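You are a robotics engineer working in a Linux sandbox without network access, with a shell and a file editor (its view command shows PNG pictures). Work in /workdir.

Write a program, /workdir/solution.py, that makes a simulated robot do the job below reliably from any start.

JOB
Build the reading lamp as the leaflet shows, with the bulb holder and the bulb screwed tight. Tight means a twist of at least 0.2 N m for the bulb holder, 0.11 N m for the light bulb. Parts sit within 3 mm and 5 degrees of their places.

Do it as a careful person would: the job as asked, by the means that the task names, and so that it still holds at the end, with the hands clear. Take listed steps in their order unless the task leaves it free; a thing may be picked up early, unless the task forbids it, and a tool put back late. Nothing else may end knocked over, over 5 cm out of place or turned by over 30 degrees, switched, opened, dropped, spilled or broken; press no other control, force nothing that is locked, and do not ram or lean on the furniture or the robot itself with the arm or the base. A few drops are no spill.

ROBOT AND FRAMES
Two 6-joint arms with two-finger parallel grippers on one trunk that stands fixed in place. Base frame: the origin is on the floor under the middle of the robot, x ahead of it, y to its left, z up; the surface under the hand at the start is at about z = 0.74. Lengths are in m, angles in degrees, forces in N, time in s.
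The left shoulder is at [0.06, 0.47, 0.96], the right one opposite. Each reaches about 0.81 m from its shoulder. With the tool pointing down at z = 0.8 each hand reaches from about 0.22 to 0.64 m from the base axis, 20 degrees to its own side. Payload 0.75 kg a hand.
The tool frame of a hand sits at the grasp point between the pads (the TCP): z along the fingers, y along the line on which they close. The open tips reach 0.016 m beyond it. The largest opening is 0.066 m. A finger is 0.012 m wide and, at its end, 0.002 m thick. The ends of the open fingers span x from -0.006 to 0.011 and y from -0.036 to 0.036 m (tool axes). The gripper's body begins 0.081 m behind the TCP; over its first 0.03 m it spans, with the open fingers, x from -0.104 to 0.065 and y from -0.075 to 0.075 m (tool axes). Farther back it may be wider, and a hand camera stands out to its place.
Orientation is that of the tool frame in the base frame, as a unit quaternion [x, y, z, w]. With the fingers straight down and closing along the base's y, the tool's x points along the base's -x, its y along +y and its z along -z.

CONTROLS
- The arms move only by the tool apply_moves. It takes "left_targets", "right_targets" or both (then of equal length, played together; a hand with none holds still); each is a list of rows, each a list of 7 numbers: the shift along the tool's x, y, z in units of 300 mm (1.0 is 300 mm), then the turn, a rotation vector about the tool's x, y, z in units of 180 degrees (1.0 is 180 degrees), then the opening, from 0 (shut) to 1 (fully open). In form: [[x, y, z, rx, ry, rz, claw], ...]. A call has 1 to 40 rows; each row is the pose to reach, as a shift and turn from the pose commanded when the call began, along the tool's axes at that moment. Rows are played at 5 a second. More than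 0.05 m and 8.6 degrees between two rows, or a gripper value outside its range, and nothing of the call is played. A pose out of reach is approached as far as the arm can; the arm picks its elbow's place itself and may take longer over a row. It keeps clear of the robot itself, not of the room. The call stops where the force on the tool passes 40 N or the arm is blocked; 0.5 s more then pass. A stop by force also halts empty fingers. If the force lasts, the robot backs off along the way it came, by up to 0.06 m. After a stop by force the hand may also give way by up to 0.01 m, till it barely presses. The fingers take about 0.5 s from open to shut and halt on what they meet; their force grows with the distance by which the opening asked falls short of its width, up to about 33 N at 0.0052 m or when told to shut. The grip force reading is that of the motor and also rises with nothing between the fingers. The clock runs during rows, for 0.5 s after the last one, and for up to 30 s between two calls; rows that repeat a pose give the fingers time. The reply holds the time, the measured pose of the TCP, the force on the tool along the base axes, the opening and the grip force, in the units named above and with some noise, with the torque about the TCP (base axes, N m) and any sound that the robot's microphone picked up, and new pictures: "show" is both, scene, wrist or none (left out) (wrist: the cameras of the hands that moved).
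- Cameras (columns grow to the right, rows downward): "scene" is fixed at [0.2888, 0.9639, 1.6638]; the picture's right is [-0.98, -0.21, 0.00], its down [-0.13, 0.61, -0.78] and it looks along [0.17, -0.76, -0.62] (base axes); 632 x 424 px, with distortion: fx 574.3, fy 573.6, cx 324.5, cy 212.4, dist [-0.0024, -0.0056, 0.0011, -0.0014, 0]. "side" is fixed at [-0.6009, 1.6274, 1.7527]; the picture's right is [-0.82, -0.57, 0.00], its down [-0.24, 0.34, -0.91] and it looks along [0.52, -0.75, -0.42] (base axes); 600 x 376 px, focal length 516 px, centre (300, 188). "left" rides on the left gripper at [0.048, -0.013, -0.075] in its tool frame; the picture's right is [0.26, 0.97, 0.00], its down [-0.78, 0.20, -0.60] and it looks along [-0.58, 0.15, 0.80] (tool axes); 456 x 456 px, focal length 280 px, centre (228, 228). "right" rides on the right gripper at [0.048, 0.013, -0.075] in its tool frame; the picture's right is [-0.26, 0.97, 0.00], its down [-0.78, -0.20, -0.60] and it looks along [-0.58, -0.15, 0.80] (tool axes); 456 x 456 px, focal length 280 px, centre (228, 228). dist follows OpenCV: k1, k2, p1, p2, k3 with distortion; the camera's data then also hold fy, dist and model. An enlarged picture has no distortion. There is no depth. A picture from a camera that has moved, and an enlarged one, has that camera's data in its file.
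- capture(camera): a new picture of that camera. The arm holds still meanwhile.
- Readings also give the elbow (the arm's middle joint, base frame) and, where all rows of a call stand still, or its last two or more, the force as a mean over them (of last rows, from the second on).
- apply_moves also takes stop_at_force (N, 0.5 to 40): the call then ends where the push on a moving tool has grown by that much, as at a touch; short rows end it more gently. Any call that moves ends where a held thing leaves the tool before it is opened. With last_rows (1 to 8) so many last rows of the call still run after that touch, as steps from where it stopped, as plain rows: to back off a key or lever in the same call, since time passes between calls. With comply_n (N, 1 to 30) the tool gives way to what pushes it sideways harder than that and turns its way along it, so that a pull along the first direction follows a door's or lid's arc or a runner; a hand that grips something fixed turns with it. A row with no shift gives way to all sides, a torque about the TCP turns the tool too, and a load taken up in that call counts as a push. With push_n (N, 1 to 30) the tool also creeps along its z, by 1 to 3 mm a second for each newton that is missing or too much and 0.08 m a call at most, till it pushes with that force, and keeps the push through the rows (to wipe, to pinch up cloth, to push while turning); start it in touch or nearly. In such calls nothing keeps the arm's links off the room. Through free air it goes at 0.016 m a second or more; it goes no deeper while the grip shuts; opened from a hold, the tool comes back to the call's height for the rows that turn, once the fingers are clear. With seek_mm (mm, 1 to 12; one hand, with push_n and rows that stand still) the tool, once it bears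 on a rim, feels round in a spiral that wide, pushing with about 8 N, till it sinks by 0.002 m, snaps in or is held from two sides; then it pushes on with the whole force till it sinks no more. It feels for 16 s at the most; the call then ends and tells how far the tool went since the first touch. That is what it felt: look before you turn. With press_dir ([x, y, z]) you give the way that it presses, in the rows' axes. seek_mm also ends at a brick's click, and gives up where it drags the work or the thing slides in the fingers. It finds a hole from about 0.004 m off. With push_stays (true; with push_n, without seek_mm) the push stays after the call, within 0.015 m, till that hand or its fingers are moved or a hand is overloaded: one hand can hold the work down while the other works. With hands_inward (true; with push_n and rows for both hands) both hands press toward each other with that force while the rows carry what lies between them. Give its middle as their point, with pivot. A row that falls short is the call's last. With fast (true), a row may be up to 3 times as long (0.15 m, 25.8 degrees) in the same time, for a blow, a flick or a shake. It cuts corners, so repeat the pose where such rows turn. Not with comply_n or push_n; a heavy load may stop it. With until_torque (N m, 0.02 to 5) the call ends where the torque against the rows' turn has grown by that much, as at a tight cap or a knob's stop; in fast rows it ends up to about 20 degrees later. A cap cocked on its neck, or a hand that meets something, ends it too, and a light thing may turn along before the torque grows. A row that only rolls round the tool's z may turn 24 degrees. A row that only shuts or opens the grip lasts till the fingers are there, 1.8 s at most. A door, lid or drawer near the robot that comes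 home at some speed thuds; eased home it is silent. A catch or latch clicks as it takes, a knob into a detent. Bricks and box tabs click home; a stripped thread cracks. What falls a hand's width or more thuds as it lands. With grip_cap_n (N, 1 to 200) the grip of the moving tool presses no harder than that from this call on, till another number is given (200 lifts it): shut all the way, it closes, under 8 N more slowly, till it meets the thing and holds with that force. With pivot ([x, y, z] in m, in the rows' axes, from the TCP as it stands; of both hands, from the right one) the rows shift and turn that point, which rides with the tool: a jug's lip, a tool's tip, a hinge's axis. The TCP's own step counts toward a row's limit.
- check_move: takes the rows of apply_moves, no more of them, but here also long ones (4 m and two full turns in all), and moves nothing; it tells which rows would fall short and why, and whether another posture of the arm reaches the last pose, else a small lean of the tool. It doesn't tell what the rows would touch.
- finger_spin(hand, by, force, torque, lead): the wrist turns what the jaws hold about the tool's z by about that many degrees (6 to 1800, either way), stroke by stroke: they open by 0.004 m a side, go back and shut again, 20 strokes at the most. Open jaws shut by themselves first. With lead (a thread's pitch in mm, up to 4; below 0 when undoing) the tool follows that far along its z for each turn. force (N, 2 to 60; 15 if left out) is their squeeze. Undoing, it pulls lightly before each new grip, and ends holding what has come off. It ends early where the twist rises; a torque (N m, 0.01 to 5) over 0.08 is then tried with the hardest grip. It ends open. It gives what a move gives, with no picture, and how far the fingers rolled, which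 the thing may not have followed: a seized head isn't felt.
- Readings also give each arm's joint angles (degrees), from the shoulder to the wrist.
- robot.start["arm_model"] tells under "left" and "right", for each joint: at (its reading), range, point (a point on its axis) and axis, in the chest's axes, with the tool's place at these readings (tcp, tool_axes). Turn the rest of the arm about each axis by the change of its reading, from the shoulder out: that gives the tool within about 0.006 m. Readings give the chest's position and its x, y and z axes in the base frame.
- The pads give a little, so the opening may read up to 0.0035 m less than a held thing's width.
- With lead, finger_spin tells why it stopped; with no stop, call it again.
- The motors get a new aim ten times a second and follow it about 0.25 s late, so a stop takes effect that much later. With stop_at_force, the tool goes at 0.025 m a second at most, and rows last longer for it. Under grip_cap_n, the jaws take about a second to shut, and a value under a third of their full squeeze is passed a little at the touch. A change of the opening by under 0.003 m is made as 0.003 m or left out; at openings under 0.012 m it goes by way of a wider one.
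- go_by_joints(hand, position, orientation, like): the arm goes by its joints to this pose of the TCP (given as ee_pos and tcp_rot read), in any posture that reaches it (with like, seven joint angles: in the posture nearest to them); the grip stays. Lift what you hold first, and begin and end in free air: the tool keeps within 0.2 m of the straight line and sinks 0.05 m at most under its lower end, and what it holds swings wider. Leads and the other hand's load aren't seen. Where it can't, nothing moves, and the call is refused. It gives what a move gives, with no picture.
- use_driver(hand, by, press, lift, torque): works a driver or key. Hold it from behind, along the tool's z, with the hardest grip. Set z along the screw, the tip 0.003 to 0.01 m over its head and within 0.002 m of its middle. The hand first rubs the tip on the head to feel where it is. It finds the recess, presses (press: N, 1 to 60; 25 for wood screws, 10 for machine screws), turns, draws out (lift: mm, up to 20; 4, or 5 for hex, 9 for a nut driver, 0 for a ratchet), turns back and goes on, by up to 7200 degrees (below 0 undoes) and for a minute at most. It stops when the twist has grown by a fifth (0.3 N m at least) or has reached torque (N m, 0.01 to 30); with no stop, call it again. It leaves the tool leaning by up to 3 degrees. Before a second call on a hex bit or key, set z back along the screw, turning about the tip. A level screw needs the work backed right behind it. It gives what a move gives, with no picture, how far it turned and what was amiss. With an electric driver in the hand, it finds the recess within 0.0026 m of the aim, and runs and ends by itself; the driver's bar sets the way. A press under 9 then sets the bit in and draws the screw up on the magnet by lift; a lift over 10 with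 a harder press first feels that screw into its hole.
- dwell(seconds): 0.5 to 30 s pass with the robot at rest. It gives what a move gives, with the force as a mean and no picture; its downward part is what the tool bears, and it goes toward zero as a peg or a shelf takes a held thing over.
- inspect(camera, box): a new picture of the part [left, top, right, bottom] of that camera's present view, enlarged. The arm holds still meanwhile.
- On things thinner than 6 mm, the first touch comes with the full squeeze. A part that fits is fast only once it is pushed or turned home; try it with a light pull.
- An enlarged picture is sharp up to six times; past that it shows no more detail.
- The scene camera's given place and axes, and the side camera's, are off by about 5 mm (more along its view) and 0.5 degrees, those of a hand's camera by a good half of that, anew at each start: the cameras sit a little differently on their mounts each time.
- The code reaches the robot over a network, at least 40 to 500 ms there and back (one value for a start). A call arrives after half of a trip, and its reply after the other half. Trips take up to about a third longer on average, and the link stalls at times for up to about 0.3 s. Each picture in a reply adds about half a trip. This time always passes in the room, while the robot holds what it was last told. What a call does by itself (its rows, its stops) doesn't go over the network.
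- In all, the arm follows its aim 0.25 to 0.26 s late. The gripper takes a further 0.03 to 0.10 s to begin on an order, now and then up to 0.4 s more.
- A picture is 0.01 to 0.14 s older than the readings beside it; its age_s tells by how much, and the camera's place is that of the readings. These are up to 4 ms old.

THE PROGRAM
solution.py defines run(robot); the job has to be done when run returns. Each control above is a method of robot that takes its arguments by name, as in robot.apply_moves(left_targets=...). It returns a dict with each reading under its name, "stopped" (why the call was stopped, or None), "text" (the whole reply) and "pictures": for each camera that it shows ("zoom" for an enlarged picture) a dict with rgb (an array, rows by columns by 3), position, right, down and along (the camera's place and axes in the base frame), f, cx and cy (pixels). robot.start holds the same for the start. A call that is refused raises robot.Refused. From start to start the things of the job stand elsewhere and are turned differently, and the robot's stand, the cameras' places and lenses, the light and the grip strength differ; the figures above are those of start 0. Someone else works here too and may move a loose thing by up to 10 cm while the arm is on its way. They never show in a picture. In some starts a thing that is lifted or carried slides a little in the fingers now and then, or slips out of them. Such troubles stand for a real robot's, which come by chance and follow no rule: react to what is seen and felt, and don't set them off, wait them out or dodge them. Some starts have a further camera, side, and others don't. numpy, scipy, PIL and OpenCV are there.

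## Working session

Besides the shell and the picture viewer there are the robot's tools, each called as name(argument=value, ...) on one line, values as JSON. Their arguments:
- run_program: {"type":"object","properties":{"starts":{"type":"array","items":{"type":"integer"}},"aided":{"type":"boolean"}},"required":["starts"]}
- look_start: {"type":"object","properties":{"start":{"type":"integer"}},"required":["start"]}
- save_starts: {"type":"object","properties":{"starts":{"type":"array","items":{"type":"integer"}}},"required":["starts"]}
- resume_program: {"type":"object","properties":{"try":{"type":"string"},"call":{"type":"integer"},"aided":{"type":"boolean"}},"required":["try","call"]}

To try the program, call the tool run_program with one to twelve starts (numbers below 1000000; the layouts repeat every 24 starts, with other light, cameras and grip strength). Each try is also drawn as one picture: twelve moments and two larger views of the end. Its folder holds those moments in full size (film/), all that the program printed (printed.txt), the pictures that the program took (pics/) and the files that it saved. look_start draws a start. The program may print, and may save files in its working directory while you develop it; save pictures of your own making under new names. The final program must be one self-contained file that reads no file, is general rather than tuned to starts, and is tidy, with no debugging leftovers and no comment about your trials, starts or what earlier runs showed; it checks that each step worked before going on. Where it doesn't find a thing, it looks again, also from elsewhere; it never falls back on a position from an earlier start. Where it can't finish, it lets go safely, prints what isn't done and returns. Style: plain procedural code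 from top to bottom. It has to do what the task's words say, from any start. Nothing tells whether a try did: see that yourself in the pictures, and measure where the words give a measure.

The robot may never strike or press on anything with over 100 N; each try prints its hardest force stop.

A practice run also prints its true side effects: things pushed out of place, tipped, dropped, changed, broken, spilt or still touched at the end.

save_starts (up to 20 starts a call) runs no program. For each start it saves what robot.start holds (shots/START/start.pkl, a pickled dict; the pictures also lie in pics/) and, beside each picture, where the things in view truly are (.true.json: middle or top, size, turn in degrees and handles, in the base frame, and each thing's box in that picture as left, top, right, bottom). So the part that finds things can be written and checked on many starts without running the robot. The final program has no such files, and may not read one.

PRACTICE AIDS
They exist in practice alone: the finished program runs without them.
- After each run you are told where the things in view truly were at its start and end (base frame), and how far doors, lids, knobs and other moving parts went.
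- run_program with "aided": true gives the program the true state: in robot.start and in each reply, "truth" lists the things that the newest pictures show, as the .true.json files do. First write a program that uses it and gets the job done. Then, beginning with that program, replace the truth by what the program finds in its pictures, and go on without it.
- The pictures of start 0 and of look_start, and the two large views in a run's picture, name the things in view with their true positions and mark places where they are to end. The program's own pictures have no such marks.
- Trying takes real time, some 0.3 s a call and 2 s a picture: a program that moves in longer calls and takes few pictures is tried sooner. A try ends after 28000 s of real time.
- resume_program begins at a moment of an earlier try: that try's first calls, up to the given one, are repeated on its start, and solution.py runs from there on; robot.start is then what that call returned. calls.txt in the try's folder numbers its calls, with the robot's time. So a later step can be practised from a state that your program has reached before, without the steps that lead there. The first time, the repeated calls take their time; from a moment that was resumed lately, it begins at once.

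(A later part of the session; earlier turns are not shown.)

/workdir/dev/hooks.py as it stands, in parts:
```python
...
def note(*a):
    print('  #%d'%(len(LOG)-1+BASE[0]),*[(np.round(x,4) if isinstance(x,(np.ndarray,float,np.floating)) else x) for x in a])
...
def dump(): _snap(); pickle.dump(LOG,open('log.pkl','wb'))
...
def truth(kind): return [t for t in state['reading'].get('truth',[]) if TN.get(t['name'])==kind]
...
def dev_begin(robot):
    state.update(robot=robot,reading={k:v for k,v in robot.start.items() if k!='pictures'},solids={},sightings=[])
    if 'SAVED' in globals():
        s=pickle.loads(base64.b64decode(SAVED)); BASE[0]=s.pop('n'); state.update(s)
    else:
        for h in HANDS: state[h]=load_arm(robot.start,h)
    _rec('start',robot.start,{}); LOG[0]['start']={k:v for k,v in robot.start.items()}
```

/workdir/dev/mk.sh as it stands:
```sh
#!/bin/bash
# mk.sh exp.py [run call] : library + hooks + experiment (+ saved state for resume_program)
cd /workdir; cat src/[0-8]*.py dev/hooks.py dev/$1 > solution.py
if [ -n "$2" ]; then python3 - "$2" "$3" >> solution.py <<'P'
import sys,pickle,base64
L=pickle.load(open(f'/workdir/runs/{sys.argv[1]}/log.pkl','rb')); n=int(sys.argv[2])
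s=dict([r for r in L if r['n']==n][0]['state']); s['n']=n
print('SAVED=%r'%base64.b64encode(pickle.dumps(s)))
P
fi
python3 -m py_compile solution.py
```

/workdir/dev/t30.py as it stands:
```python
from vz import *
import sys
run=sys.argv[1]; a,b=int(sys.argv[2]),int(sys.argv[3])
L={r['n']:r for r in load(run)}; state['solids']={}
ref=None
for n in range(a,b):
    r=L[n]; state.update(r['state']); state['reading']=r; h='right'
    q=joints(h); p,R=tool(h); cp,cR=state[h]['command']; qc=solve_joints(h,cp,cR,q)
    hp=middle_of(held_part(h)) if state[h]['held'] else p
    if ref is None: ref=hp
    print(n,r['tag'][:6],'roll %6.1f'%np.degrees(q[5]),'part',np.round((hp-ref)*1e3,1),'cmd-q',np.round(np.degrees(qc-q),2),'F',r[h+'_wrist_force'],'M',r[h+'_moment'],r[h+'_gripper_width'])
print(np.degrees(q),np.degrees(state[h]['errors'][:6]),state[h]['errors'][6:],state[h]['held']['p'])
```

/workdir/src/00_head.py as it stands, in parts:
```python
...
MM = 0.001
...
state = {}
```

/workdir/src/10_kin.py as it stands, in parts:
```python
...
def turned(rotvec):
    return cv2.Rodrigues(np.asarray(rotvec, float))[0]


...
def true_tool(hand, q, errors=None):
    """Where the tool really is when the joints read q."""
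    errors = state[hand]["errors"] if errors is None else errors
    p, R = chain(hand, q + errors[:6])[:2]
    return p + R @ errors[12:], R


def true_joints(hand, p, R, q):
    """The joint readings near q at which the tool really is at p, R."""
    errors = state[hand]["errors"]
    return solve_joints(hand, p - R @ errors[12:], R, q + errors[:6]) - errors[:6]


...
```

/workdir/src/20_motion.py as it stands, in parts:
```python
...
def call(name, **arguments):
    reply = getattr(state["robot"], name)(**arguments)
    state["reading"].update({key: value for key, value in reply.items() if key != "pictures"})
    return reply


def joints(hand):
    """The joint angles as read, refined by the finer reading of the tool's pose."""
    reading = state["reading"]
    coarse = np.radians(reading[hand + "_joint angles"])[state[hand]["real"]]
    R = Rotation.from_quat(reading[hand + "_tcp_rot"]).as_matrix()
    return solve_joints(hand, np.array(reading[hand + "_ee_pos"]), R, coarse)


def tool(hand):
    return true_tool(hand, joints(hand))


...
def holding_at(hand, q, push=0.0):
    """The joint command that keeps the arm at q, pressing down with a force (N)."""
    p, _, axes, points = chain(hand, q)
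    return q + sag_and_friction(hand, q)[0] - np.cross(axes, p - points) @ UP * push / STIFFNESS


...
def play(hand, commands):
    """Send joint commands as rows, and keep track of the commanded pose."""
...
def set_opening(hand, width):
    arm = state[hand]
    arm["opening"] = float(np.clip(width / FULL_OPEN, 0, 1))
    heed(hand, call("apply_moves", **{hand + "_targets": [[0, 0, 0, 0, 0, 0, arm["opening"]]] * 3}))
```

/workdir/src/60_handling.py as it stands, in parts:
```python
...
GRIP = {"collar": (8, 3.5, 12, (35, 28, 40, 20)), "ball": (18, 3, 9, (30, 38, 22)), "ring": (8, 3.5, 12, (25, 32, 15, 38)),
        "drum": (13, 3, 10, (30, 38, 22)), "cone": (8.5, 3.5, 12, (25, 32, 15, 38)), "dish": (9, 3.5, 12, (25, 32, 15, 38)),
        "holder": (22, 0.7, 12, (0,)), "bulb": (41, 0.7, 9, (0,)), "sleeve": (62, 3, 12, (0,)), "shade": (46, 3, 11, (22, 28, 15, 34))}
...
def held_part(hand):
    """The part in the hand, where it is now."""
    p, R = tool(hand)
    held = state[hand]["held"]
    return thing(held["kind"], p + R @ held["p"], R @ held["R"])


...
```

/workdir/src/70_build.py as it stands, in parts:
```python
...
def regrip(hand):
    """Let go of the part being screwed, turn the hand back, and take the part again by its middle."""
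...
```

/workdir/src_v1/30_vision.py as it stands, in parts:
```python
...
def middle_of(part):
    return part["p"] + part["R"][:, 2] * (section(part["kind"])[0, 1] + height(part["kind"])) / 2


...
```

View /workdir/dev/a.png

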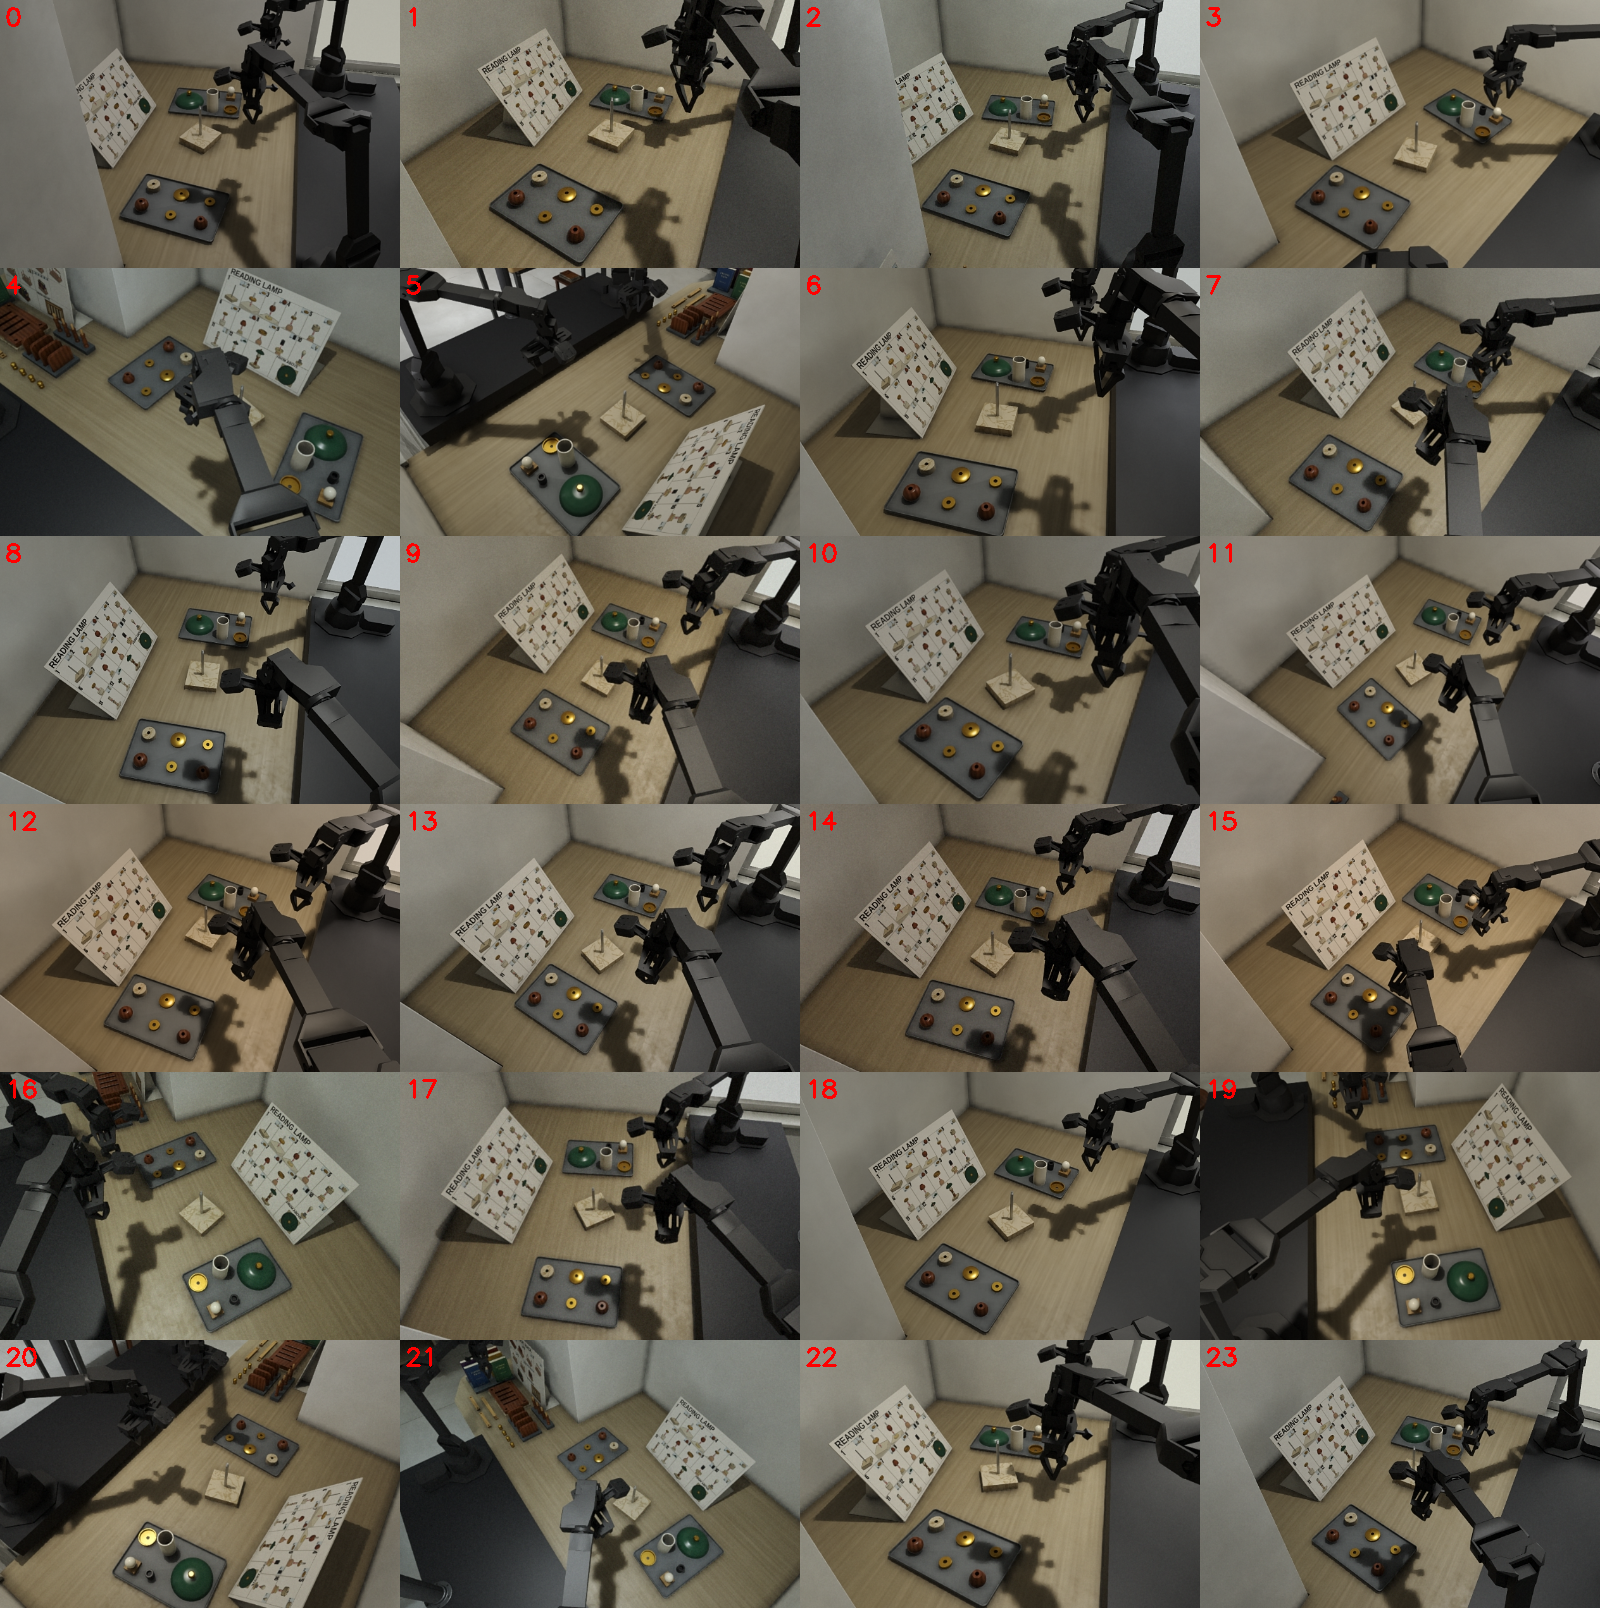

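```bash
cd /workdir/dev; python3 t30.py 026_start1 448 474 | cut -c1-190; python3 t30.py 026_start1 375 396 | cut -c1-190
```

```text
448 inspec roll -114.5 part [0. 0. 0.] cmd-q [ 0.1  -1.57 -0.15 -0.04 -0.16 -0.42] F [4.7, 7.1, 0.8] M [-0.01, 0.06, 0.0] 0.0421
449 apply_ roll -114.9 part [-0.6 -3.9  1.6] cmd-q [ 0.05 -0.96 -0.69 -0.06  0.05  0.31] F [-3.5, -4.0, -3.9] M [0.18, -0.17, -0.02] 0.0421
450 apply_ roll -114.6 part [-0.1 -4.1  1.2] cmd-q [ 0.   -1.26 -0.3   0.17 -0.43 -0.05] F [0.9, -0.5, -0.9] M [-0.06, 0.07, -0.02] 0.0421
451 apply_ roll -114.6 part [-0.4 -3.8  1.3] cmd-q [ 0.03 -1.25 -0.3   0.01 -0.4   0.03] F [-0.2, 0.3, -0.3] M [-0.09, 0.05, -0.02] 0.0421
452 apply_ roll -114.7 part [-0.2 -3.2  1.2] cmd-q [ 0.04 -1.29 -0.26 -0.05 -0.3   0.06] F [0.6, 1.5, -0.1] M [-0.02, -0.01, -0.01] 0.0421
453 apply_ roll -114.7 part [-0.1 -3.4  1.1] cmd-q [ 0.07 -1.27 -0.3  -0.05 -0.27  0.08] F [2.9, 5.9, 2.0] M [-0.25, 0.15, 0.04] 0.0421
454 apply_ roll -114.7 part [ 0.1 -3.3  1.1] cmd-q [ 0.06 -1.21 -0.4  -0.   -0.08  0.07] F [1.6, 2.1, 0.3] M [-0.13, 0.06, -0.03] 0.0421
455 apply_ roll -114.7 part [ 0.1 -2.1  1.2] cmd-q [ 0.06 -1.14 -0.43 -0.12  0.08  0.1 ] F [3.2, 5.6, -0.4] M [-0.37, 0.13, 0.01] 0.0251
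456 apply_ roll  -99.3 part [ 0.6 -2.2  0.9] cmd-q [ 0.06  0.28  0.61 -0.15  0.08  0.63] F [4.4, 6.4, 8.8] M [-0.21, 0.13, 0.04] 0.0251
457 apply_ roll  -83.2 part [ 1.  -2.3  0.7] cmd-q [ 0.08  0.37  0.44 -0.08  0.33  0.66] F [4.1, 7.5, 8.2] M [-0.27, 0.18, 0.06] 0.0251
458 apply_ roll  -67.1 part [ 1.1 -2.6  0.6] cmd-q [ 0.12  0.36  0.45 -0.09  0.26  0.63] F [0.0, 1.1, 6.0] M [0.08, -0.08, 0.0] 0.0251
459 apply_ roll  -50.8 part [ 1.1 -2.3  0.7] cmd-q [0.01 0.43 0.35 0.09 0.46 0.43] F [1.5, 1.0, 6.6] M [0.05, 0.07, 0.04] 0.0251
460 apply_ roll  -35.0 part [ 1.1 -2.8  0.6] cmd-q [0.08 0.56 0.17 0.02 0.58 0.65] F [4.2, 4.9, 8.4] M [-0.16, -0.02, 0.1] 0.0251
461 apply_ roll  -18.7 part [ 0.9 -3.4  0.2] cmd-q [ 0.13  0.55  0.11 -0.03  0.5   0.39] F [0.3, -1.7, 4.6] M [0.41, -0.16, 0.02] 0.0251
462 apply_ roll   -3.2 part [ 1.2 -3.7  0.2] cmd-q [0.14 0.58 0.05 0.05 0.55 0.81] F [1.7, 0.7, 5.5] M [0.02, -0.06, 0.13] 0.0251
463 apply_ roll    1.9 part [ 1.3 -3.7  0.1] cmd-q [0.17 0.57 0.05 0.02 0.55 0.72] F [5.1, 6.6, 9.8] M [-0.12, 0.3, 0.11] 0.0251
464 apply_ roll   17.7 part [ 1.7 -4.  -0.4] cmd-q [0.2  0.46 0.13 0.1  0.45 0.86] F [0.6, -3.3, 3.8] M [0.4, -0.09, 0.2] 0.0252
465 apply_ roll   22.2 part [ 2.  -4.4 -0.9] cmd-q [0.16 0.42 0.11 0.3  0.45 1.29] F [4.9, 4.5, 7.7] M [0.19, 0.06, 0.19] 0.0246
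466 apply_ roll   27.2 part [ 1.6 -4.5 -1. ] cmd-q [0.1  0.42 0.09 0.33 0.39 1.33] F [2.2, 0.7, 6.7] M [0.42, -0.16, 0.42] 0.0247
467 apply_ roll   32.0 part [ 0.3 -4.5 -1.5] cmd-q [0.03 0.34 0.11 0.18 0.19 1.47] F [-1.2, -2.1, 5.9] M [0.42, -0.13, 0.28] 0.025
468 apply_ roll   37.2 part [-0.9 -4.7 -1.7] cmd-q [-0.    0.31  0.12  0.01 -0.01  1.25] F [0.4, 0.4, 6.5] M [0.0, -0.08, 0.27] 0.0251
469 apply_ roll   42.4 part [-2.  -4.5 -1.5] cmd-q [-0.13  0.37  0.07 -0.01 -0.09  1.01] F [-1.6, -1.2, 8.0] M [0.32, -0.17, 0.17] 0.0248
470 apply_ roll   47.4 part [-3.5 -4.5 -1.6] cmd-q [-0.23  0.4   0.01 -0.13 -0.19  1.  ] F [-3.7, -3.6, 5.8] M [0.34, -0.19, 0.25] 0.0244
471 apply_ roll   52.0 part [-4.6 -4.2 -1.3] cmd-q [-0.32  0.39  0.07 -0.27 -0.38  1.34] F [-5.7, -5.3, 5.2] M [0.34, -0.24, 0.3] 0.0244
472 apply_ roll   57.7 part [-5.7 -3.5 -1.4] cmd-q [-0.46  0.35  0.12 -0.32 -0.43  0.6 ] F [-4.7, -0.7, 5.9] M [0.16, -0.1, 0.04] 0.0241
473 apply_ roll   57.7 part [-5.9 -3.5 -1.2] cmd-q [-0.02 -1.28 -0.34 -0.   -0.02 -0.02] F [2.5, 2.7, 1.8] M [0.19, -0.07, 0.0] 0.0238
[57.6505 20.5171 87.0909  2.2863 73.093  57.7268] [ 0.777  -0.4844  0.3207 -1.6324  0.2149 -1.0557] [-0.002  -0.0002  0.0005  0.0007 -0.0003  0.0074  0.0007 -0.0014  0.0004] [ 0.0008 -0.    
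375 inspec roll -114.8 part [0. 0. 0.] cmd-q [ 0.04 -1.55 -0.23 -0.02 -0.03 -0.09] F [4.8, 7.3, 1.9] M [-0.26, 0.06, -0.01] 0.042
376 apply_ roll -115.6 part [ 0.  -4.1  1.6] cmd-q [ 0.17 -1.21 -0.28 -0.12 -0.01  0.43] F [4.1, 4.1, 1.2] M [-0.22, 0.18, 0.04] 0.042
377 apply_ roll -115.4 part [-0.5 -4.7  0.4] cmd-q [ 0.1  -1.29 -0.43 -0.    0.01  0.21] F [2.6, 2.3, 0.3] M [-0.2, 0.17, 0.03] 0.042
378 apply_ roll -115.2 part [-0.7 -4.3  0.7] cmd-q [-0.01 -1.27 -0.39  0.1   0.02  0.08] F [1.5, 2.3, -0.8] M [-0.11, 0.14, 0.05] 0.042
379 apply_ roll -115.2 part [-0.1 -2.9  1. ] cmd-q [-0.03 -1.28 -0.31  0.09  0.21  0.06] F [4.6, 6.8, 0.6] M [-0.45, 0.2, -0.01] 0.025
380 apply_ roll  -99.6 part [-0.2 -2.6  0.5] cmd-q [-0.    0.36  0.45 -0.19  0.31  0.5 ] F [2.9, 6.2, 9.4] M [-0.16, 0.15, 0.02] 0.025
381 apply_ roll  -83.5 part [-0.2 -2.7  0.4] cmd-q [-0.05  0.44  0.32 -0.06  0.46  0.47] F [4.4, 7.2, 9.5] M [-0.16, 0.23, 0.05] 0.025
382 apply_ roll  -67.6 part [-0.  -3.   0.3] cmd-q [ 0.04  0.51  0.19 -0.19  0.56  0.62] F [-0.6, 1.0, 5.1] M [0.33, -0.2, 0.04] 0.025
383 apply_ roll  -51.7 part [ 0.4 -2.4 -0.1] cmd-q [ 0.    0.35  0.37 -0.1   0.52  0.75] F [-0.7, -0.8, 4.2] M [0.34, -0.05, 0.0] 0.025
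384 apply_ roll  -35.4 part [ 0.6 -2.9 -0.1] cmd-q [-0.04  0.46  0.21  0.09  0.64  0.44] F [-0.9, -2.7, 4.8] M [0.36, -0.15, 0.02] 0.025
385 apply_ roll  -19.6 part [ 0.4 -3.1 -0.2] cmd-q [-0.05  0.48  0.17  0.11  0.62  0.6 ] F [-1.5, -1.8, 4.9] M [0.43, -0.11, 0.03] 0.025
386 apply_ roll   -3.8 part [ 0.6 -3.4 -0.2] cmd-q [ 0.05  0.54  0.1  -0.02  0.66  0.73] F [0.7, 2.8, 5.5] M [-0.04, -0.21, 0.07] 0.025
387 apply_ roll   12.5 part [ 0.4 -3.3 -0.3] cmd-q [0.01 0.5  0.14 0.02 0.6  0.36] F [2.3, 3.6, 7.7] M [0.04, 0.03, 0.08] 0.025
388 apply_ roll   28.4 part [ 0.2 -3.4 -0.4] cmd-q [-0.01  0.49  0.15  0.01  0.54  0.34] F [2.2, 2.5, 8.2] M [0.15, -0.06, 0.09] 0.025
389 apply_ roll   44.2 part [-0.  -3.3 -0.5] cmd-q [-0.04  0.41  0.26  0.02  0.38  0.45] F [-0.8, -1.0, 5.3] M [0.34, -0.23, 0.06] 0.025
390 apply_ roll   60.0 part [-0.2 -3.2 -0.5] cmd-q [-0.02  0.4   0.29 -0.11  0.34  0.55] F [2.2, 6.9, 13.3] M [-0.19, -0.07, 0.1] 0.025
391 apply_ roll   76.0 part [-0.3 -3.  -0.6] cmd-q [-0.09  0.39  0.3  -0.01  0.36  0.44] F [2.9, 6.2, 13.0] M [-0.15, -0.07, 0.09] 0.025
392 apply_ roll   91.8 part [-0.4 -2.8 -0.6] cmd-q [-0.09  0.34  0.39 -0.06  0.28  0.54] F [2.5, 3.9, 12.7] M [0.03, -0.16, 0.06] 0.025
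393 apply_ roll  107.7 part [-0.5 -2.6 -0.7] cmd-q [-0.07  0.22  0.57 -0.16  0.1   0.58] F [2.0, 5.8, 12.5] M [0.25, -0.04, 0.02] 0.025
394 apply_ roll  123.7 part [-0.5 -2.5 -1.1] cmd-q [-0.05  0.12  0.65 -0.21  0.03  0.59] F [5.0, 9.6, 16.3] M [-0.28, -0.05, 0.12] 0.025
395 apply_ roll  123.8 part [-0.5 -2.6 -1. ] cmd-q [ 0.06 -1.22 -0.46 -0.12  0.16 -0.06] F [4.5, 7.9, 3.7] M [-0.35, 0.21, 0.0] 0.025
[ 57.8457  20.516   86.5405   2.6729  72.6505 123.7527] [ 0.777  -0.4844  0.3207 -1.6324  0.2149 -1.0557] [-0.002  -0.0002  0.0005  0.0007 -0.0003  0.0074  0.0007 -0.0014  0.0004] [0.0001 0.
```

```bash
cd /workdir/dev; cat > e23.py <<'E'
def yaws():
    call('capture',camera='scene')
    a,b=truth('holder'),truth('rod')
    return (a[0]['yaw'] if a else None, b[0]['yaw'] if b else None, b[0]['centre'][:2] if b else None, b[0]['tilt'] if b else None)
def steps(hand,deg,n,push,limit=2.0*MM):
    q,pivot,axis=joints(hand),middle_of(held_part(hand)),-state['foot']['R'][:,2]
    for i in range(n):
        p,R=true_tool(hand,q); cmds=[]
        for share in np.linspace(0,deg/360,math.ceil(abs(deg)/8)+1):
            turn=turned(axis*share*2*np.pi); q=true_joints(hand,pivot+turn@(p-pivot)+axis*1.25*MM*share,turn@R,q); cmds.append(holding_at(hand,q,push))
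        play(hand,cmds+cmds[-1:]*7)
        S=state['reading']; R=tool(hand)[1]; d=R.T@(middle_of(held_part(hand))-pivot)
        note('roll %.1f'%np.degrees(joints(hand)[5]),'M',S[hand+'_moment'][2],'dq %.2f'%np.degrees(q-joints(hand))[5],'drift',np.round(d*1e3,1),S[hand+'_gripper_width'],S[hand+'_grip_force'],yaws())
        if abs(d[0])>limit: break
def run(robot):
    dev_begin(robot); h='right'
    try:
        note(yaws())
        steps(h,16,6,12)
        regrip(h); steps(h,3,22,12)
        for x,z,lev in ((3,12,22),(3,4,22),(0.7,4,22),(5,0,22)):
            GRIP['holder']=(lev,x,z,(0,)); note('GRIP',x,z)
            regrip(h); steps(h,2,12,12)
    except Trouble as e: print('TROUBLE',e)
    except Exception: traceback.print_exc()
    finally: dump()
E
./mk.sh e23.py 026_start1 455
```

```text
(no output)
```

resume_program(try="026_start1", call=455, aided=true)

```text
start 1: the program ran to its end; ended at 1108 s after 153 calls; force stops 0; side effects: lamp holder is still touched; picture: runs/027_start1/film.png
truly, at the start (base frame, m): lamp foot middle [0.549, -0.116, 0.823], turned -97.0 degrees; brass collar middle [0.548, 0.183, 0.752], turned -7.0 degrees; cherry ball middle [0.658, 0.261, 0.764], turned -7.0 degrees; brass ring middle [0.449, 0.195, 0.751], turned -7.0 degrees; marble drum middle [0.647, 0.171, 0.758], turned -7.0 degrees; brass ring middle [0.559, 0.273, 0.751], turned -7.0 degrees; cherry cone middle [0.46, 0.285, 0.76], turned -7.0 degrees; brass dish middle [0.458, -0.332, 0.753], turned 2.0 degrees; opal sleeve middle [0.538, -0.328, 0.794], turned 2.0 degrees; lamp shade middle [0.653, -0.374, 0.775], turned 2.0 degrees; bulb holder middle [0.537, -0.429, 0.763], turned 2.0 degrees; light bulb middle [0.472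, -0.431, 0.779], turned 2.0 degrees; grey shade tray middle [0.575, -0.377, 0.752], turned -88.0 degrees
truly, at the end (base frame, m): lamp foot middle [0.306, -0.106, 0.824], turned -92.0 degrees; brass collar middle [0.307, -0.105, 0.777], turned -71.0 degrees; cherry ball middle [0.307, -0.105, 0.8], turned -74.0 degrees; brass ring middle [0.307, -0.105, 0.823], turned -60.0 degrees; marble drum middle [0.307, -0.105, 0.841], turned -71.0 degrees; brass ring middle [0.307, -0.106, 0.858], turned -76.0 degrees; cherry cone middle [0.307, -0.106, 0.877], turned -76.0 degrees; brass dish middle [0.307, -0.107, 0.898], turned 93.0 degrees; opal sleeve middle [0.538, -0.328, 0.794], turned 2.0 degrees; lamp shade middle [0.653, -0.374, 0.775], turned 2.0 degrees; bulb holder middle [0.306, -0.107, 0.912], turned 78.0 degrees; light bulb middle [0.472, -0.431, 0.779], turned 2.0 degrees; divider middle [0.385, 0.543, 0.784], turned -90.0 degrees; brass finial middle [0.275, 0.53, 0.754], turned 0.0 degrees; divider middle [0.385, 0.591, 0.784], turned -90.0 degrees; brass finial middle [0.275, 0.58, 0.754], turned 0.0 degrees
.0248 23.9 (69.0, -88.0, [0.304, -0.1], 0)
  #545 roll -92.2 M 0.11 dq 0.92 drift [-1.2  0.3  2.6] 0.0246 24.5 (73.0, -88.0, [0.304, -0.1], 0)
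  #545 GRIP 0.7 4
  #550 regrip 0.7529 [ 0.3013 -0.1026  0.8985] [ 0.0005 -0.0024  0.0025] [ 0.3629 -0.2127]
  #559 roll -114.4 M 0.14 dq 0.84 drift [-0.1 -0.3  0.3] 0.025 24.1 (72.0, -88.0, [0.304, -0.102], 1)
  #561 roll -112.0 M 0.09 dq 0.40 drift [-0.1 -0.3  0.3] 0.025 23.9 (69.0, -88.0, [0.304, -0.102], 1)
  #563 roll -110.1 M 0.03 dq 0.50 drift [ 0.1 -0.4  0.4] 0.025 24.3 (67.0, -88.0, [0.304, -0.102], 1)
  #565 roll -108.1 M 0.06 dq 0.51 drift [ 1.1 -0.3  0.9] 0.0253 23.9 (72.0, -89.0, [0.305, -0.102], 1)
  #567 roll -106.1 M 0.02 dq 0.53 drift [ 1.1 -0.3  0.9] 0.0253 24.1 (71.0, -89.0, [0.305, -0.102], 1)
  #569 roll -104.2 M 0.14 dq 0.65 drift [ 1.  -0.3  1. ] 0.0253 24.8 (70.0, -89.0, [0.305, -0.102], 1)
  #571 roll -102.0 M 0.12 dq 0.50 drift [ 1.  -0.4  1.1] 0.0253 24.1 (68.0, -89.0, [0.305, -0.102], 1)
  #573 roll -99.7 M 0.01 dq 0.20 drift [ 2.  -0.2  1.8] 0.0251 24.5 (70.0, -90.0, [0.305, -0.103], 0)
  #575 roll -97.5 M -0.03 dq -0.00 drift [ 2.8 -0.2  1.9] 0.0251 24.5 (68.0, -91.0, [0.306, -0.103], 0)
  #575 GRIP 5 0
  #580 regrip 0.6794 [ 0.3037 -0.1053  0.8986] [-0.0004 -0.0019  0.002 ] [ 0.1075 -0.4256]
  #586 roll -113.7 M 0.11 dq 0.73 drift [-0.1 -0.1  0.3] 0.0251 24.0 (82.0, -91.0, [0.306, -0.105], 1)
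  #588 roll -111.9 M 0.11 dq 0.91 drift [-0.1 -0.3  0.4] 0.0251 23.6 (80.0, -91.0, [0.306, -0.105], 1)
  #590 roll -109.7 M 0.06 dq 0.72 drift [-0.1 -0.2  0.4] 0.0251 24.0 (78.0, -91.0, [0.306, -0.105], 1)
  #592 roll -107.7 M 0.15 dq 0.75 drift [-0.4 -0.3  0.6] 0.0251 24.1 (76.0, -91.0, [0.306, -0.105], 1)
  #594 roll -105.4 M 0.08 dq 0.50 drift [-0.3 -0.1  0.6] 0.0251 23.8 (74.0, -91.0, [0.306, -0.105], 1)
  #596 roll -103.0 M 0.04 dq 0.08 drift [-0.3  0.2  0.9] 0.0254 24.0 (67.0, -91.0, [0.306, -0.105], 1)
  #598 roll -101.7 M 0.14 dq 0.78 drift [-0.1  0.4  1. ] 0.0251 24.1 (65.0, -91.0, [0.306, -0.105], 1)
  #600 roll -99.6 M 0.14 dq 0.72 drift [-0.   0.4  0.9] 0.0251 24.1 (63.0, -91.0, [0.306, -0.105], 1)
  #602 roll -97.4 M 0.11 dq 0.55 drift [0.  0.6 1. ] 0.0251 23.9 (61.0, -91.0, [0.306, -0.105], 1)
  #604 roll -95.4 M 0.11 dq 0.58 drift [1.2 0.7 1.6] 0.025 23.8 (67.0, -91.0, [0.306, -0.106], 1)
  #606 roll -93.4 M 0.1 dq 0.54 drift [1.6 0.8 1.7] 0.0247 24.1 (80.0, -92.0, [0.306, -0.106], 1)
  #608 roll -91.4 M 0.09 dq 0.62 drift [1.7 0.8 1.8] 0.0247 23.9 (78.0, -92.0, [0.306, -0.106], 1)
```

```bash
cd /workdir/dev; cut -c1-170 ../runs/027_start1/printed.txt | head -64
```

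```text
  #456 (173.0, -80.0, [0.297, -0.091], 1)
  #458 roll -99.1 M 0.11 dq 0.54 drift [ 0.5 -0.1  0.3] 0.0251 23.9 (157.0, -80.0, [0.297, -0.091], 1)
  #460 roll -82.8 M 0.09 dq 0.28 drift [ 0.9 -0.5  0.6] 0.0251 23.9 (141.0, -80.0, [0.298, -0.091], 1)
  #462 roll -66.9 M 0.05 dq 0.46 drift [ 1.1 -0.6  0.7] 0.0251 23.9 (125.0, -81.0, [0.298, -0.091], 1)
  #464 roll -50.5 M 0.08 dq 0.12 drift [ 1.  -0.9  0.8] 0.0251 23.6 (109.0, -81.0, [0.298, -0.091], 1)
  #466 roll -34.5 M -0.01 dq 0.07 drift [ 1.  -1.1  0.9] 0.0251 24.6 (93.0, -82.0, [0.298, -0.092], 1)
  #468 roll -18.6 M -0.02 dq 0.18 drift [ 0.6 -1.4  1.4] 0.0251 24.1 (77.0, -82.0, [0.298, -0.092], 0)
  #473 regrip 0.7542 [ 0.2962 -0.0938  0.8985] [ 0.0008 -0.001   0.0009] [ 0.0749 -0.973 ]
  #479 roll -112.7 M 0.14 dq 0.45 drift [-0.1 -1.2  0.6] 0.025 24.1 (74.0, -82.0, [0.299, -0.092], 0)
  #481 roll -109.7 M 0.07 dq 0.51 drift [-0.2 -1.2  0.6] 0.025 23.7 (71.0, -82.0, [0.299, -0.092], 0)
  #483 roll -106.5 M 0.03 dq 0.30 drift [-0.  -0.9  0.6] 0.025 23.9 (68.0, -82.0, [0.299, -0.092], 0)
  #485 roll -103.5 M 0.08 dq 0.34 drift [ 1.5 -0.7  0.9] 0.025 23.7 (65.0, -84.0, [0.301, -0.094], 0)
  #487 roll -100.5 M 0.02 dq 0.35 drift [2.2 0.  1.6] 0.025 23.8 (61.0, -85.0, [0.301, -0.094], 0)
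  #487 GRIP 3 12
  #492 regrip 0.6813 [ 0.2986 -0.0968  0.8986] [ 0.0004 -0.0021  0.0016] [ 0.239  -0.6632]
  #497 roll -113.5 M 0.12 dq 0.58 drift [-0.4 -0.3  0.3] 0.0248 24.1 (61.0, -85.0, [0.301, -0.095], 1)
  #499 roll -111.2 M 0.09 dq 0.30 drift [-1.1 -0.7  1. ] 0.0246 24.1 (66.0, -85.0, [0.302, -0.095], 0)
  #501 roll -109.7 M 0.13 dq 0.74 drift [-1.1 -0.7  1. ] 0.0246 24.1 (64.0, -85.0, [0.302, -0.095], 0)
  #503 roll -108.0 M 0.14 dq 1.07 drift [-1.1 -0.8  1.1] 0.0246 23.8 (62.0, -85.0, [0.301, -0.095], 0)
  #505 roll -105.1 M 0.07 dq 0.17 drift [-0.5 -0.6  0.9] 0.0246 24.1 (60.0, -86.0, [0.302, -0.096], 0)
  #507 roll -103.3 M 0.12 dq 0.39 drift [ 0.9 -0.1  1.4] 0.0247 23.7 (61.0, -87.0, [0.303, -0.097], 0)
  #509 roll -101.2 M 0.13 dq 0.31 drift [ 1.1 -0.   1.4] 0.0247 23.7 (59.0, -87.0, [0.303, -0.097], 0)
  #511 roll -99.4 M 0.1 dq 0.59 drift [1.6 0.2 1.4] 0.0247 23.8 (57.0, -88.0, [0.304, -0.097], 0)
  #513 roll -97.1 M 0.09 dq 0.29 drift [2.8 0.3 1.6] 0.0247 23.4 (55.0, -89.0, [0.304, -0.098], 0)
  #513 GRIP 3 4
  #518 regrip 0.7323 [ 0.3021 -0.1006  0.8987] [ 0.001  -0.0024  0.0017] [ 0.2832 -0.4408]
  #523 roll -114.1 M 0.13 dq 0.68 drift [-0.1 -0.1  0.2] 0.0253 23.5 (54.0, -89.0, [0.305, -0.099], 1)
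  #525 roll -112.0 M 0.11 dq 0.54 drift [-0.2 -1.   0.4] 0.0252 23.8 (52.0, -89.0, [0.305, -0.099], 0)
  #527 roll -109.6 M 0.04 dq 0.19 drift [-0.3 -1.   0.7] 0.0253 23.7 (80.0, -89.0, [0.305, -0.099], 0)
  #529 roll -107.8 M 0.09 dq 0.45 drift [-0.3 -1.1  0.8] 0.0253 24.0 (78.0, -89.0, [0.305, -0.099], 0)
  #531 roll -105.9 M 0.14 dq 0.50 drift [-0.4 -1.3  1. ] 0.0253 23.4 (76.0, -89.0, [0.305, -0.099], 0)
  #533 roll -103.7 M 0.1 dq 0.34 drift [ 0.  -1.1  1.2] 0.0248 24.0 (85.0, -89.0, [0.305, -0.099], 0)
  #535 roll -101.9 M 0.12 dq 0.58 drift [ 0.  -1.1  1.3] 0.0248 24.0 (83.0, -89.0, [0.305, -0.099], 0)
  #537 roll -99.6 M 0.01 dq 0.24 drift [ 0.  -0.9  1.3] 0.0248 24.4 (81.0, -89.0, [0.305, -0.099], 0)
  #539 roll -98.1 M 0.13 dq 0.83 drift [ 0.  -0.8  1.4] 0.0248 23.8 (79.0, -89.0, [0.305, -0.099], 0)
  #541 roll -95.3 M 0.02 dq 0.01 drift [-1.1 -0.1  2.1] 0.0247 24.0 (74.0, -88.0, [0.304, -0.1], 0)
  #543 roll -94.0 M 0.14 dq 0.75 drift [-1.2  0.3  2.5] 0.0248 23.9 (69.0, -88.0, [0.304, -0.1], 0)
  #545 roll -92.2 M 0.11 dq 0.92 drift [-1.2  0.3  2.6] 0.0246 24.5 (73.0, -88.0, [0.304, -0.1], 0)
  #545 GRIP 0.7 4
  #550 regrip 0.7529 [ 0.3013 -0.1026  0.8985] [ 0.0005 -0.0024  0.0025] [ 0.3629 -0.2127]
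  #559 roll -114.4 M 0.14 dq 0.84 drift [-0.1 -0.3  0.3] 0.025 24.1 (72.0, -88.0, [0.304, -0.102], 1)
  #561 roll -112.0 M 0.09 dq 0.40 drift [-0.1 -0.3  0.3] 0.025 23.9 (69.0, -88.0, [0.304, -0.102], 1)
  #563 roll -110.1 M 0.03 dq 0.50 drift [ 0.1 -0.4  0.4] 0.025 24.3 (67.0, -88.0, [0.304, -0.102], 1)
  #565 roll -108.1 M 0.06 dq 0.51 drift [ 1.1 -0.3  0.9] 0.0253 23.9 (72.0, -89.0, [0.305, -0.102], 1)
  #567 roll -106.1 M 0.02 dq 0.53 drift [ 1.1 -0.3  0.9] 0.0253 24.1 (71.0, -89.0, [0.305, -0.102], 1)
  #569 roll -104.2 M 0.14 dq 0.65 drift [ 1.  -0.3  1. ] 0.0253 24.8 (70.0, -89.0, [0.305, -0.102], 1)
  #571 roll -102.0 M 0.12 dq 0.50 drift [ 1.  -0.4  1.1] 0.0253 24.1 (68.0, -89.0, [0.305, -0.102], 1)
  #573 roll -99.7 M 0.01 dq 0.20 drift [ 2.  -0.2  1.8] 0.0251 24.5 (70.0, -90.0, [0.305, -0.103], 0)
  #575 roll -97.5 M -0.03 dq -0.00 drift [ 2.8 -0.2  1.9] 0.0251 24.5 (68.0, -91.0, [0.306, -0.103], 0)
  #575 GRIP 5 0
  #580 regrip 0.6794 [ 0.3037 -0.1053  0.8986] [-0.0004 -0.0019  0.002 ] [ 0.1075 -0.4256]
  #586 roll -113.7 M 0.11 dq 0.73 drift [-0.1 -0.1  0.3] 0.0251 24.0 (82.0, -91.0, [0.306, -0.105], 1)
  #588 roll -111.9 M 0.11 dq 0.91 drift [-0.1 -0.3  0.4] 0.0251 23.6 (80.0, -91.0, [0.306, -0.105], 1)
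  #590 roll -109.7 M 0.06 dq 0.72 drift [-0.1 -0.2  0.4] 0.0251 24.0 (78.0, -91.0, [0.306, -0.105], 1)
  #592 roll -107.7 M 0.15 dq 0.75 drift [-0.4 -0.3  0.6] 0.0251 24.1 (76.0, -91.0, [0.306, -0.105], 1)
  #594 roll -105.4 M 0.08 dq 0.50 drift [-0.3 -0.1  0.6] 0.0251 23.8 (74.0, -91.0, [0.306, -0.105], 1)
  #596 roll -103.0 M 0.04 dq 0.08 drift [-0.3  0.2  0.9] 0.0254 24.0 (67.0, -91.0, [0.306, -0.105], 1)
  #598 roll -101.7 M 0.14 dq 0.78 drift [-0.1  0.4  1. ] 0.0251 24.1 (65.0, -91.0, [0.306, -0.105], 1)
  #600 roll -99.6 M 0.14 dq 0.72 drift [-0.   0.4  0.9] 0.0251 24.1 (63.0, -91.0, [0.306, -0.105], 1)
  #602 roll -97.4 M 0.11 dq 0.55 drift [0.  0.6 1. ] 0.0251 23.9 (61.0, -91.0, [0.306, -0.105], 1)
  #604 roll -95.4 M 0.11 dq 0.58 drift [1.2 0.7 1.6] 0.025 23.8 (67.0, -91.0, [0.306, -0.106], 1)
  #606 roll -93.4 M 0.1 dq 0.54 drift [1.6 0.8 1.7] 0.0247 24.1 (80.0, -92.0, [0.306, -0.106], 1)
  #608 roll -91.4 M 0.09 dq 0.62 drift [1.7 0.8 1.8] 0.0247 23.9 (78.0, -92.0, [0.306, -0.106], 1)
```

```bash
cd /workdir/dev; cat > e24.py <<'E'
def yaws():
    call('capture',camera='scene')
    a,b,d=truth('holder'),truth('rod'),truth('dish')
    return (a[0]['yaw'] if a else None, b[0]['yaw'] if b else None, d[0]['yaw'] if d else None, b[0]['centre'][:2] if b else None, b[0]['tilt'] if b else None)
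REF={}
def steps(hand,deg,n,push,still=2):
    q,pivot,axis=REF.get('q',joints(hand)),REF.setdefault('p',middle_of(held_part(hand))),-state['foot']['R'][:,2]
    for i in range(n):
        p,R=true_tool(hand,q); cmds=[]
        for share in np.linspace(0,deg/360,math.ceil(abs(deg)/8)+1):
            turn=turned(axis*share*2*np.pi); q=true_joints(hand,pivot+turn@(p-pivot)+axis*1.25*MM*share,turn@R,q); cmds.append(holding_at(hand,q,push))
        play(hand,cmds+cmds[-1:]*still); REF['q']=q
        S=state['reading']; R=tool(hand)[1]; d=R.T@(middle_of(held_part(hand))-pivot)
        note('t',S['t'],'roll %.1f'%np.degrees(joints(hand)[5]),'M',S[hand+'_moment'][2],'dq %.2f'%np.degrees(q-joints(hand))[5],'drift',np.round(d*1e3,1),S[hand+'_gripper_width'],yaws())
def run(robot):
    dev_begin(robot); h='right'
    try:
        steps(h,0,6,12,10)
        steps(h,48,2,12); steps(h,0,8,12,10)
        steps(h,6,3,12); steps(h,0,6,12,10)
        steps(h,6,3,12); steps(h,0,6,12,10)
        steps(h,6,3,12); steps(h,0,6,12,10)
        play(h,[holding_at(h,joints(h))]*2); set_opening(h,.045)
        for i in range(4): call('dwell',seconds=3); note(yaws())
    except Trouble as e: print('TROUBLE',e)
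    except Exception: traceback.print_exc()
    finally: dump()
E
./mk.sh e24.py 026_start1 455
```

```text
(no output)
```

resume_program(try="026_start1", call=455, aided=true)

```text
start 1: the program ran to its end; ended at 1027 s after 96 calls; force stops 0; side effects: none; picture: runs/028_start1/film.png
truly, at the start (base frame, m): lamp foot middle [0.549, -0.116, 0.823], turned -97.0 degrees; brass collar middle [0.548, 0.183, 0.752], turned -7.0 degrees; cherry ball middle [0.658, 0.261, 0.764], turned -7.0 degrees; brass ring middle [0.449, 0.195, 0.751], turned -7.0 degrees; marble drum middle [0.647, 0.171, 0.758], turned -7.0 degrees; brass ring middle [0.559, 0.273, 0.751], turned -7.0 degrees; cherry cone middle [0.46, 0.285, 0.76], turned -7.0 degrees; brass dish middle [0.458, -0.332, 0.753], turned 2.0 degrees; opal sleeve middle [0.538, -0.328, 0.794], turned 2.0 degrees; lamp shade middle [0.653, -0.374, 0.775], turned 2.0 degrees; bulb holder middle [0.537, -0.429, 0.763], turned 2.0 degrees; light bulb middle [0.472, -0.431, 0.779], turned 2.0 degrees; grey shade tray middle [0.575, -0.377, 0.752], turned -88.0 degrees
truly, at the end (base frame, m): lamp foot middle [0.299, -0.093, 0.823], turned -82.0 degrees; brass collar middle [0.299, -0.093, 0.776], turned -63.0 degrees; cherry ball middle [0.299, -0.093, 0.8], turned -65.0 degrees; brass ring middle [0.299, -0.093, 0.823], turned -51.0 degrees; marble drum middle [0.299, -0.093, 0.84], turned -61.0 degrees; brass ring middle [0.299, -0.093, 0.858], turned -67.0 degrees; cherry cone middle [0.299, -0.093, 0.877], turned -68.0 degrees; brass dish middle [0.299, -0.093, 0.898], turned 24.0 degrees; opal sleeve middle [0.538, -0.328, 0.794], turned 2.0 degrees; lamp shade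 middle [0.653, -0.374, 0.775], turned 2.0 degrees; bulb holder middle [0.299, -0.093, 0.912], turned 19.0 degrees; divider middle [0.385, 0.543, 0.784], turned -90.0 degrees; brass finial middle [0.275, 0.53, 0.754], turned 0.0 degrees; divider middle [0.385, 0.591, 0.784], turned -90.0 degrees; brass finial middle [0.275, 0.58, 0.754], turned 0.0 degrees; spindle middle [0.495, 0.54, 0.796], turned 0.0 degrees
092], 0)
  #501 t 944.6 roll -0.7 M 0.06 dq 0.28 drift [ 0.5 -3.2  2. ] 0.0251 (56.0, -82.0, 31.0, [0.299, -0.092], 0)
  #503 t 948.1 roll -0.7 M 0.02 dq 0.28 drift [ 0.5 -3.2  2. ] 0.0251 (56.0, -82.0, 31.0, [0.299, -0.092], 0)
  #505 t 951.6 roll -0.7 M 0.02 dq 0.28 drift [ 0.5 -3.2  2. ] 0.0251 (56.0, -82.0, 31.0, [0.299, -0.092], 0)
  #507 t 953.7 roll 5.1 M 0.06 dq 0.38 drift [ 0.3 -3.2  2.1] 0.0251 (50.0, -82.0, 31.0, [0.299, -0.092], 0)
  #509 t 955.8 roll 10.7 M 0.13 dq 0.77 drift [ 0.2 -3.2  2.1] 0.0251 (44.0, -82.0, 30.0, [0.299, -0.092], 0)
  #511 t 958.0 roll 16.4 M 0.17 dq 1.06 drift [ 0.1 -3.4  2.1] 0.0251 (39.0, -82.0, 30.0, [0.299, -0.092], 0)
  #513 t 961.5 roll 16.8 M 0.1 dq 0.64 drift [ 0.1 -3.4  2.1] 0.0251 (38.0, -82.0, 29.0, [0.299, -0.092], 0)
  #515 t 965.1 roll 16.8 M 0.06 dq 0.64 drift [ 0.1 -3.4  2.1] 0.0251 (38.0, -82.0, 29.0, [0.298, -0.092], 0)
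  #517 t 968.6 roll 16.8 M 0.09 dq 0.64 drift [ 0.1 -3.4  2.2] 0.0251 (38.0, -82.0, 29.0, [0.298, -0.092], 0)
  #519 t 972.1 roll 16.9 M 0.07 dq 0.55 drift [ 0.1 -3.3  2.2] 0.0251 (38.0, -82.0, 29.0, [0.298, -0.092], 0)
  #521 t 975.6 roll 16.9 M 0.05 dq 0.55 drift [ 0.1 -3.3  2.2] 0.0251 (38.0, -82.0, 29.0, [0.298, -0.092], 0)
  #523 t 979.1 roll 16.9 M 0.07 dq 0.55 drift [ 0.1 -3.3  2.2] 0.0251 (38.0, -82.0, 29.0, [0.298, -0.092], 0)
  #525 t 981.2 roll 22.3 M 0.22 dq 1.13 drift [-0.2 -3.7  2.4] 0.0248 (27.0, -82.0, 26.0, [0.299, -0.093], 0)
  #527 t 983.4 roll 27.6 M 0.36 dq 1.82 drift [-0.4 -3.7  2.4] 0.0248 (21.0, -82.0, 25.0, [0.299, -0.093], 0)
  #529 t 985.5 roll 34.0 M 0.34 dq 1.35 drift [ 0.4 -3.6  2.8] 0.025 (20.0, -82.0, 24.0, [0.299, -0.093], 0)
  #531 t 989.1 roll 34.8 M 0.14 dq 0.59 drift [ 0.3 -3.6  2.8] 0.025 (19.0, -82.0, 24.0, [0.299, -0.093], 0)
  #533 t 992.6 roll 34.9 M 0.15 dq 0.48 drift [ 0.3 -3.6  2.8] 0.025 (19.0, -82.0, 24.0, [0.299, -0.093], 0)
  #535 t 996.1 roll 34.9 M 0.14 dq 0.48 drift [ 0.3 -3.6  2.8] 0.025 (19.0, -82.0, 24.0, [0.299, -0.093], 0)
  #537 t 999.7 roll 34.9 M 0.08 dq 0.48 drift [ 0.3 -3.6  2.8] 0.025 (19.0, -82.0, 24.0, [0.299, -0.093], 0)
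  #539 t 1003.3 roll 34.9 M 0.08 dq 0.48 drift [ 0.3 -3.6  2.8] 0.025 (19.0, -82.0, 24.0, [0.299, -0.093], 0)
  #541 t 1006.8 roll 34.9 M 0.08 dq 0.48 drift [ 0.3 -3.6  2.8] 0.025 (19.0, -82.0, 24.0, [0.299, -0.093], 0)
  #545 (19.0, -82.0, 24.0, [0.299, -0.093], 0)
  #547 (19.0, -82.0, 24.0, [0.299, -0.093], 0)
  #549 (19.0, -82.0, 24.0, [0.299, -0.093], 0)
  #551 (19.0, -82.0, 24.0, [0.299, -0.093], 0)
```

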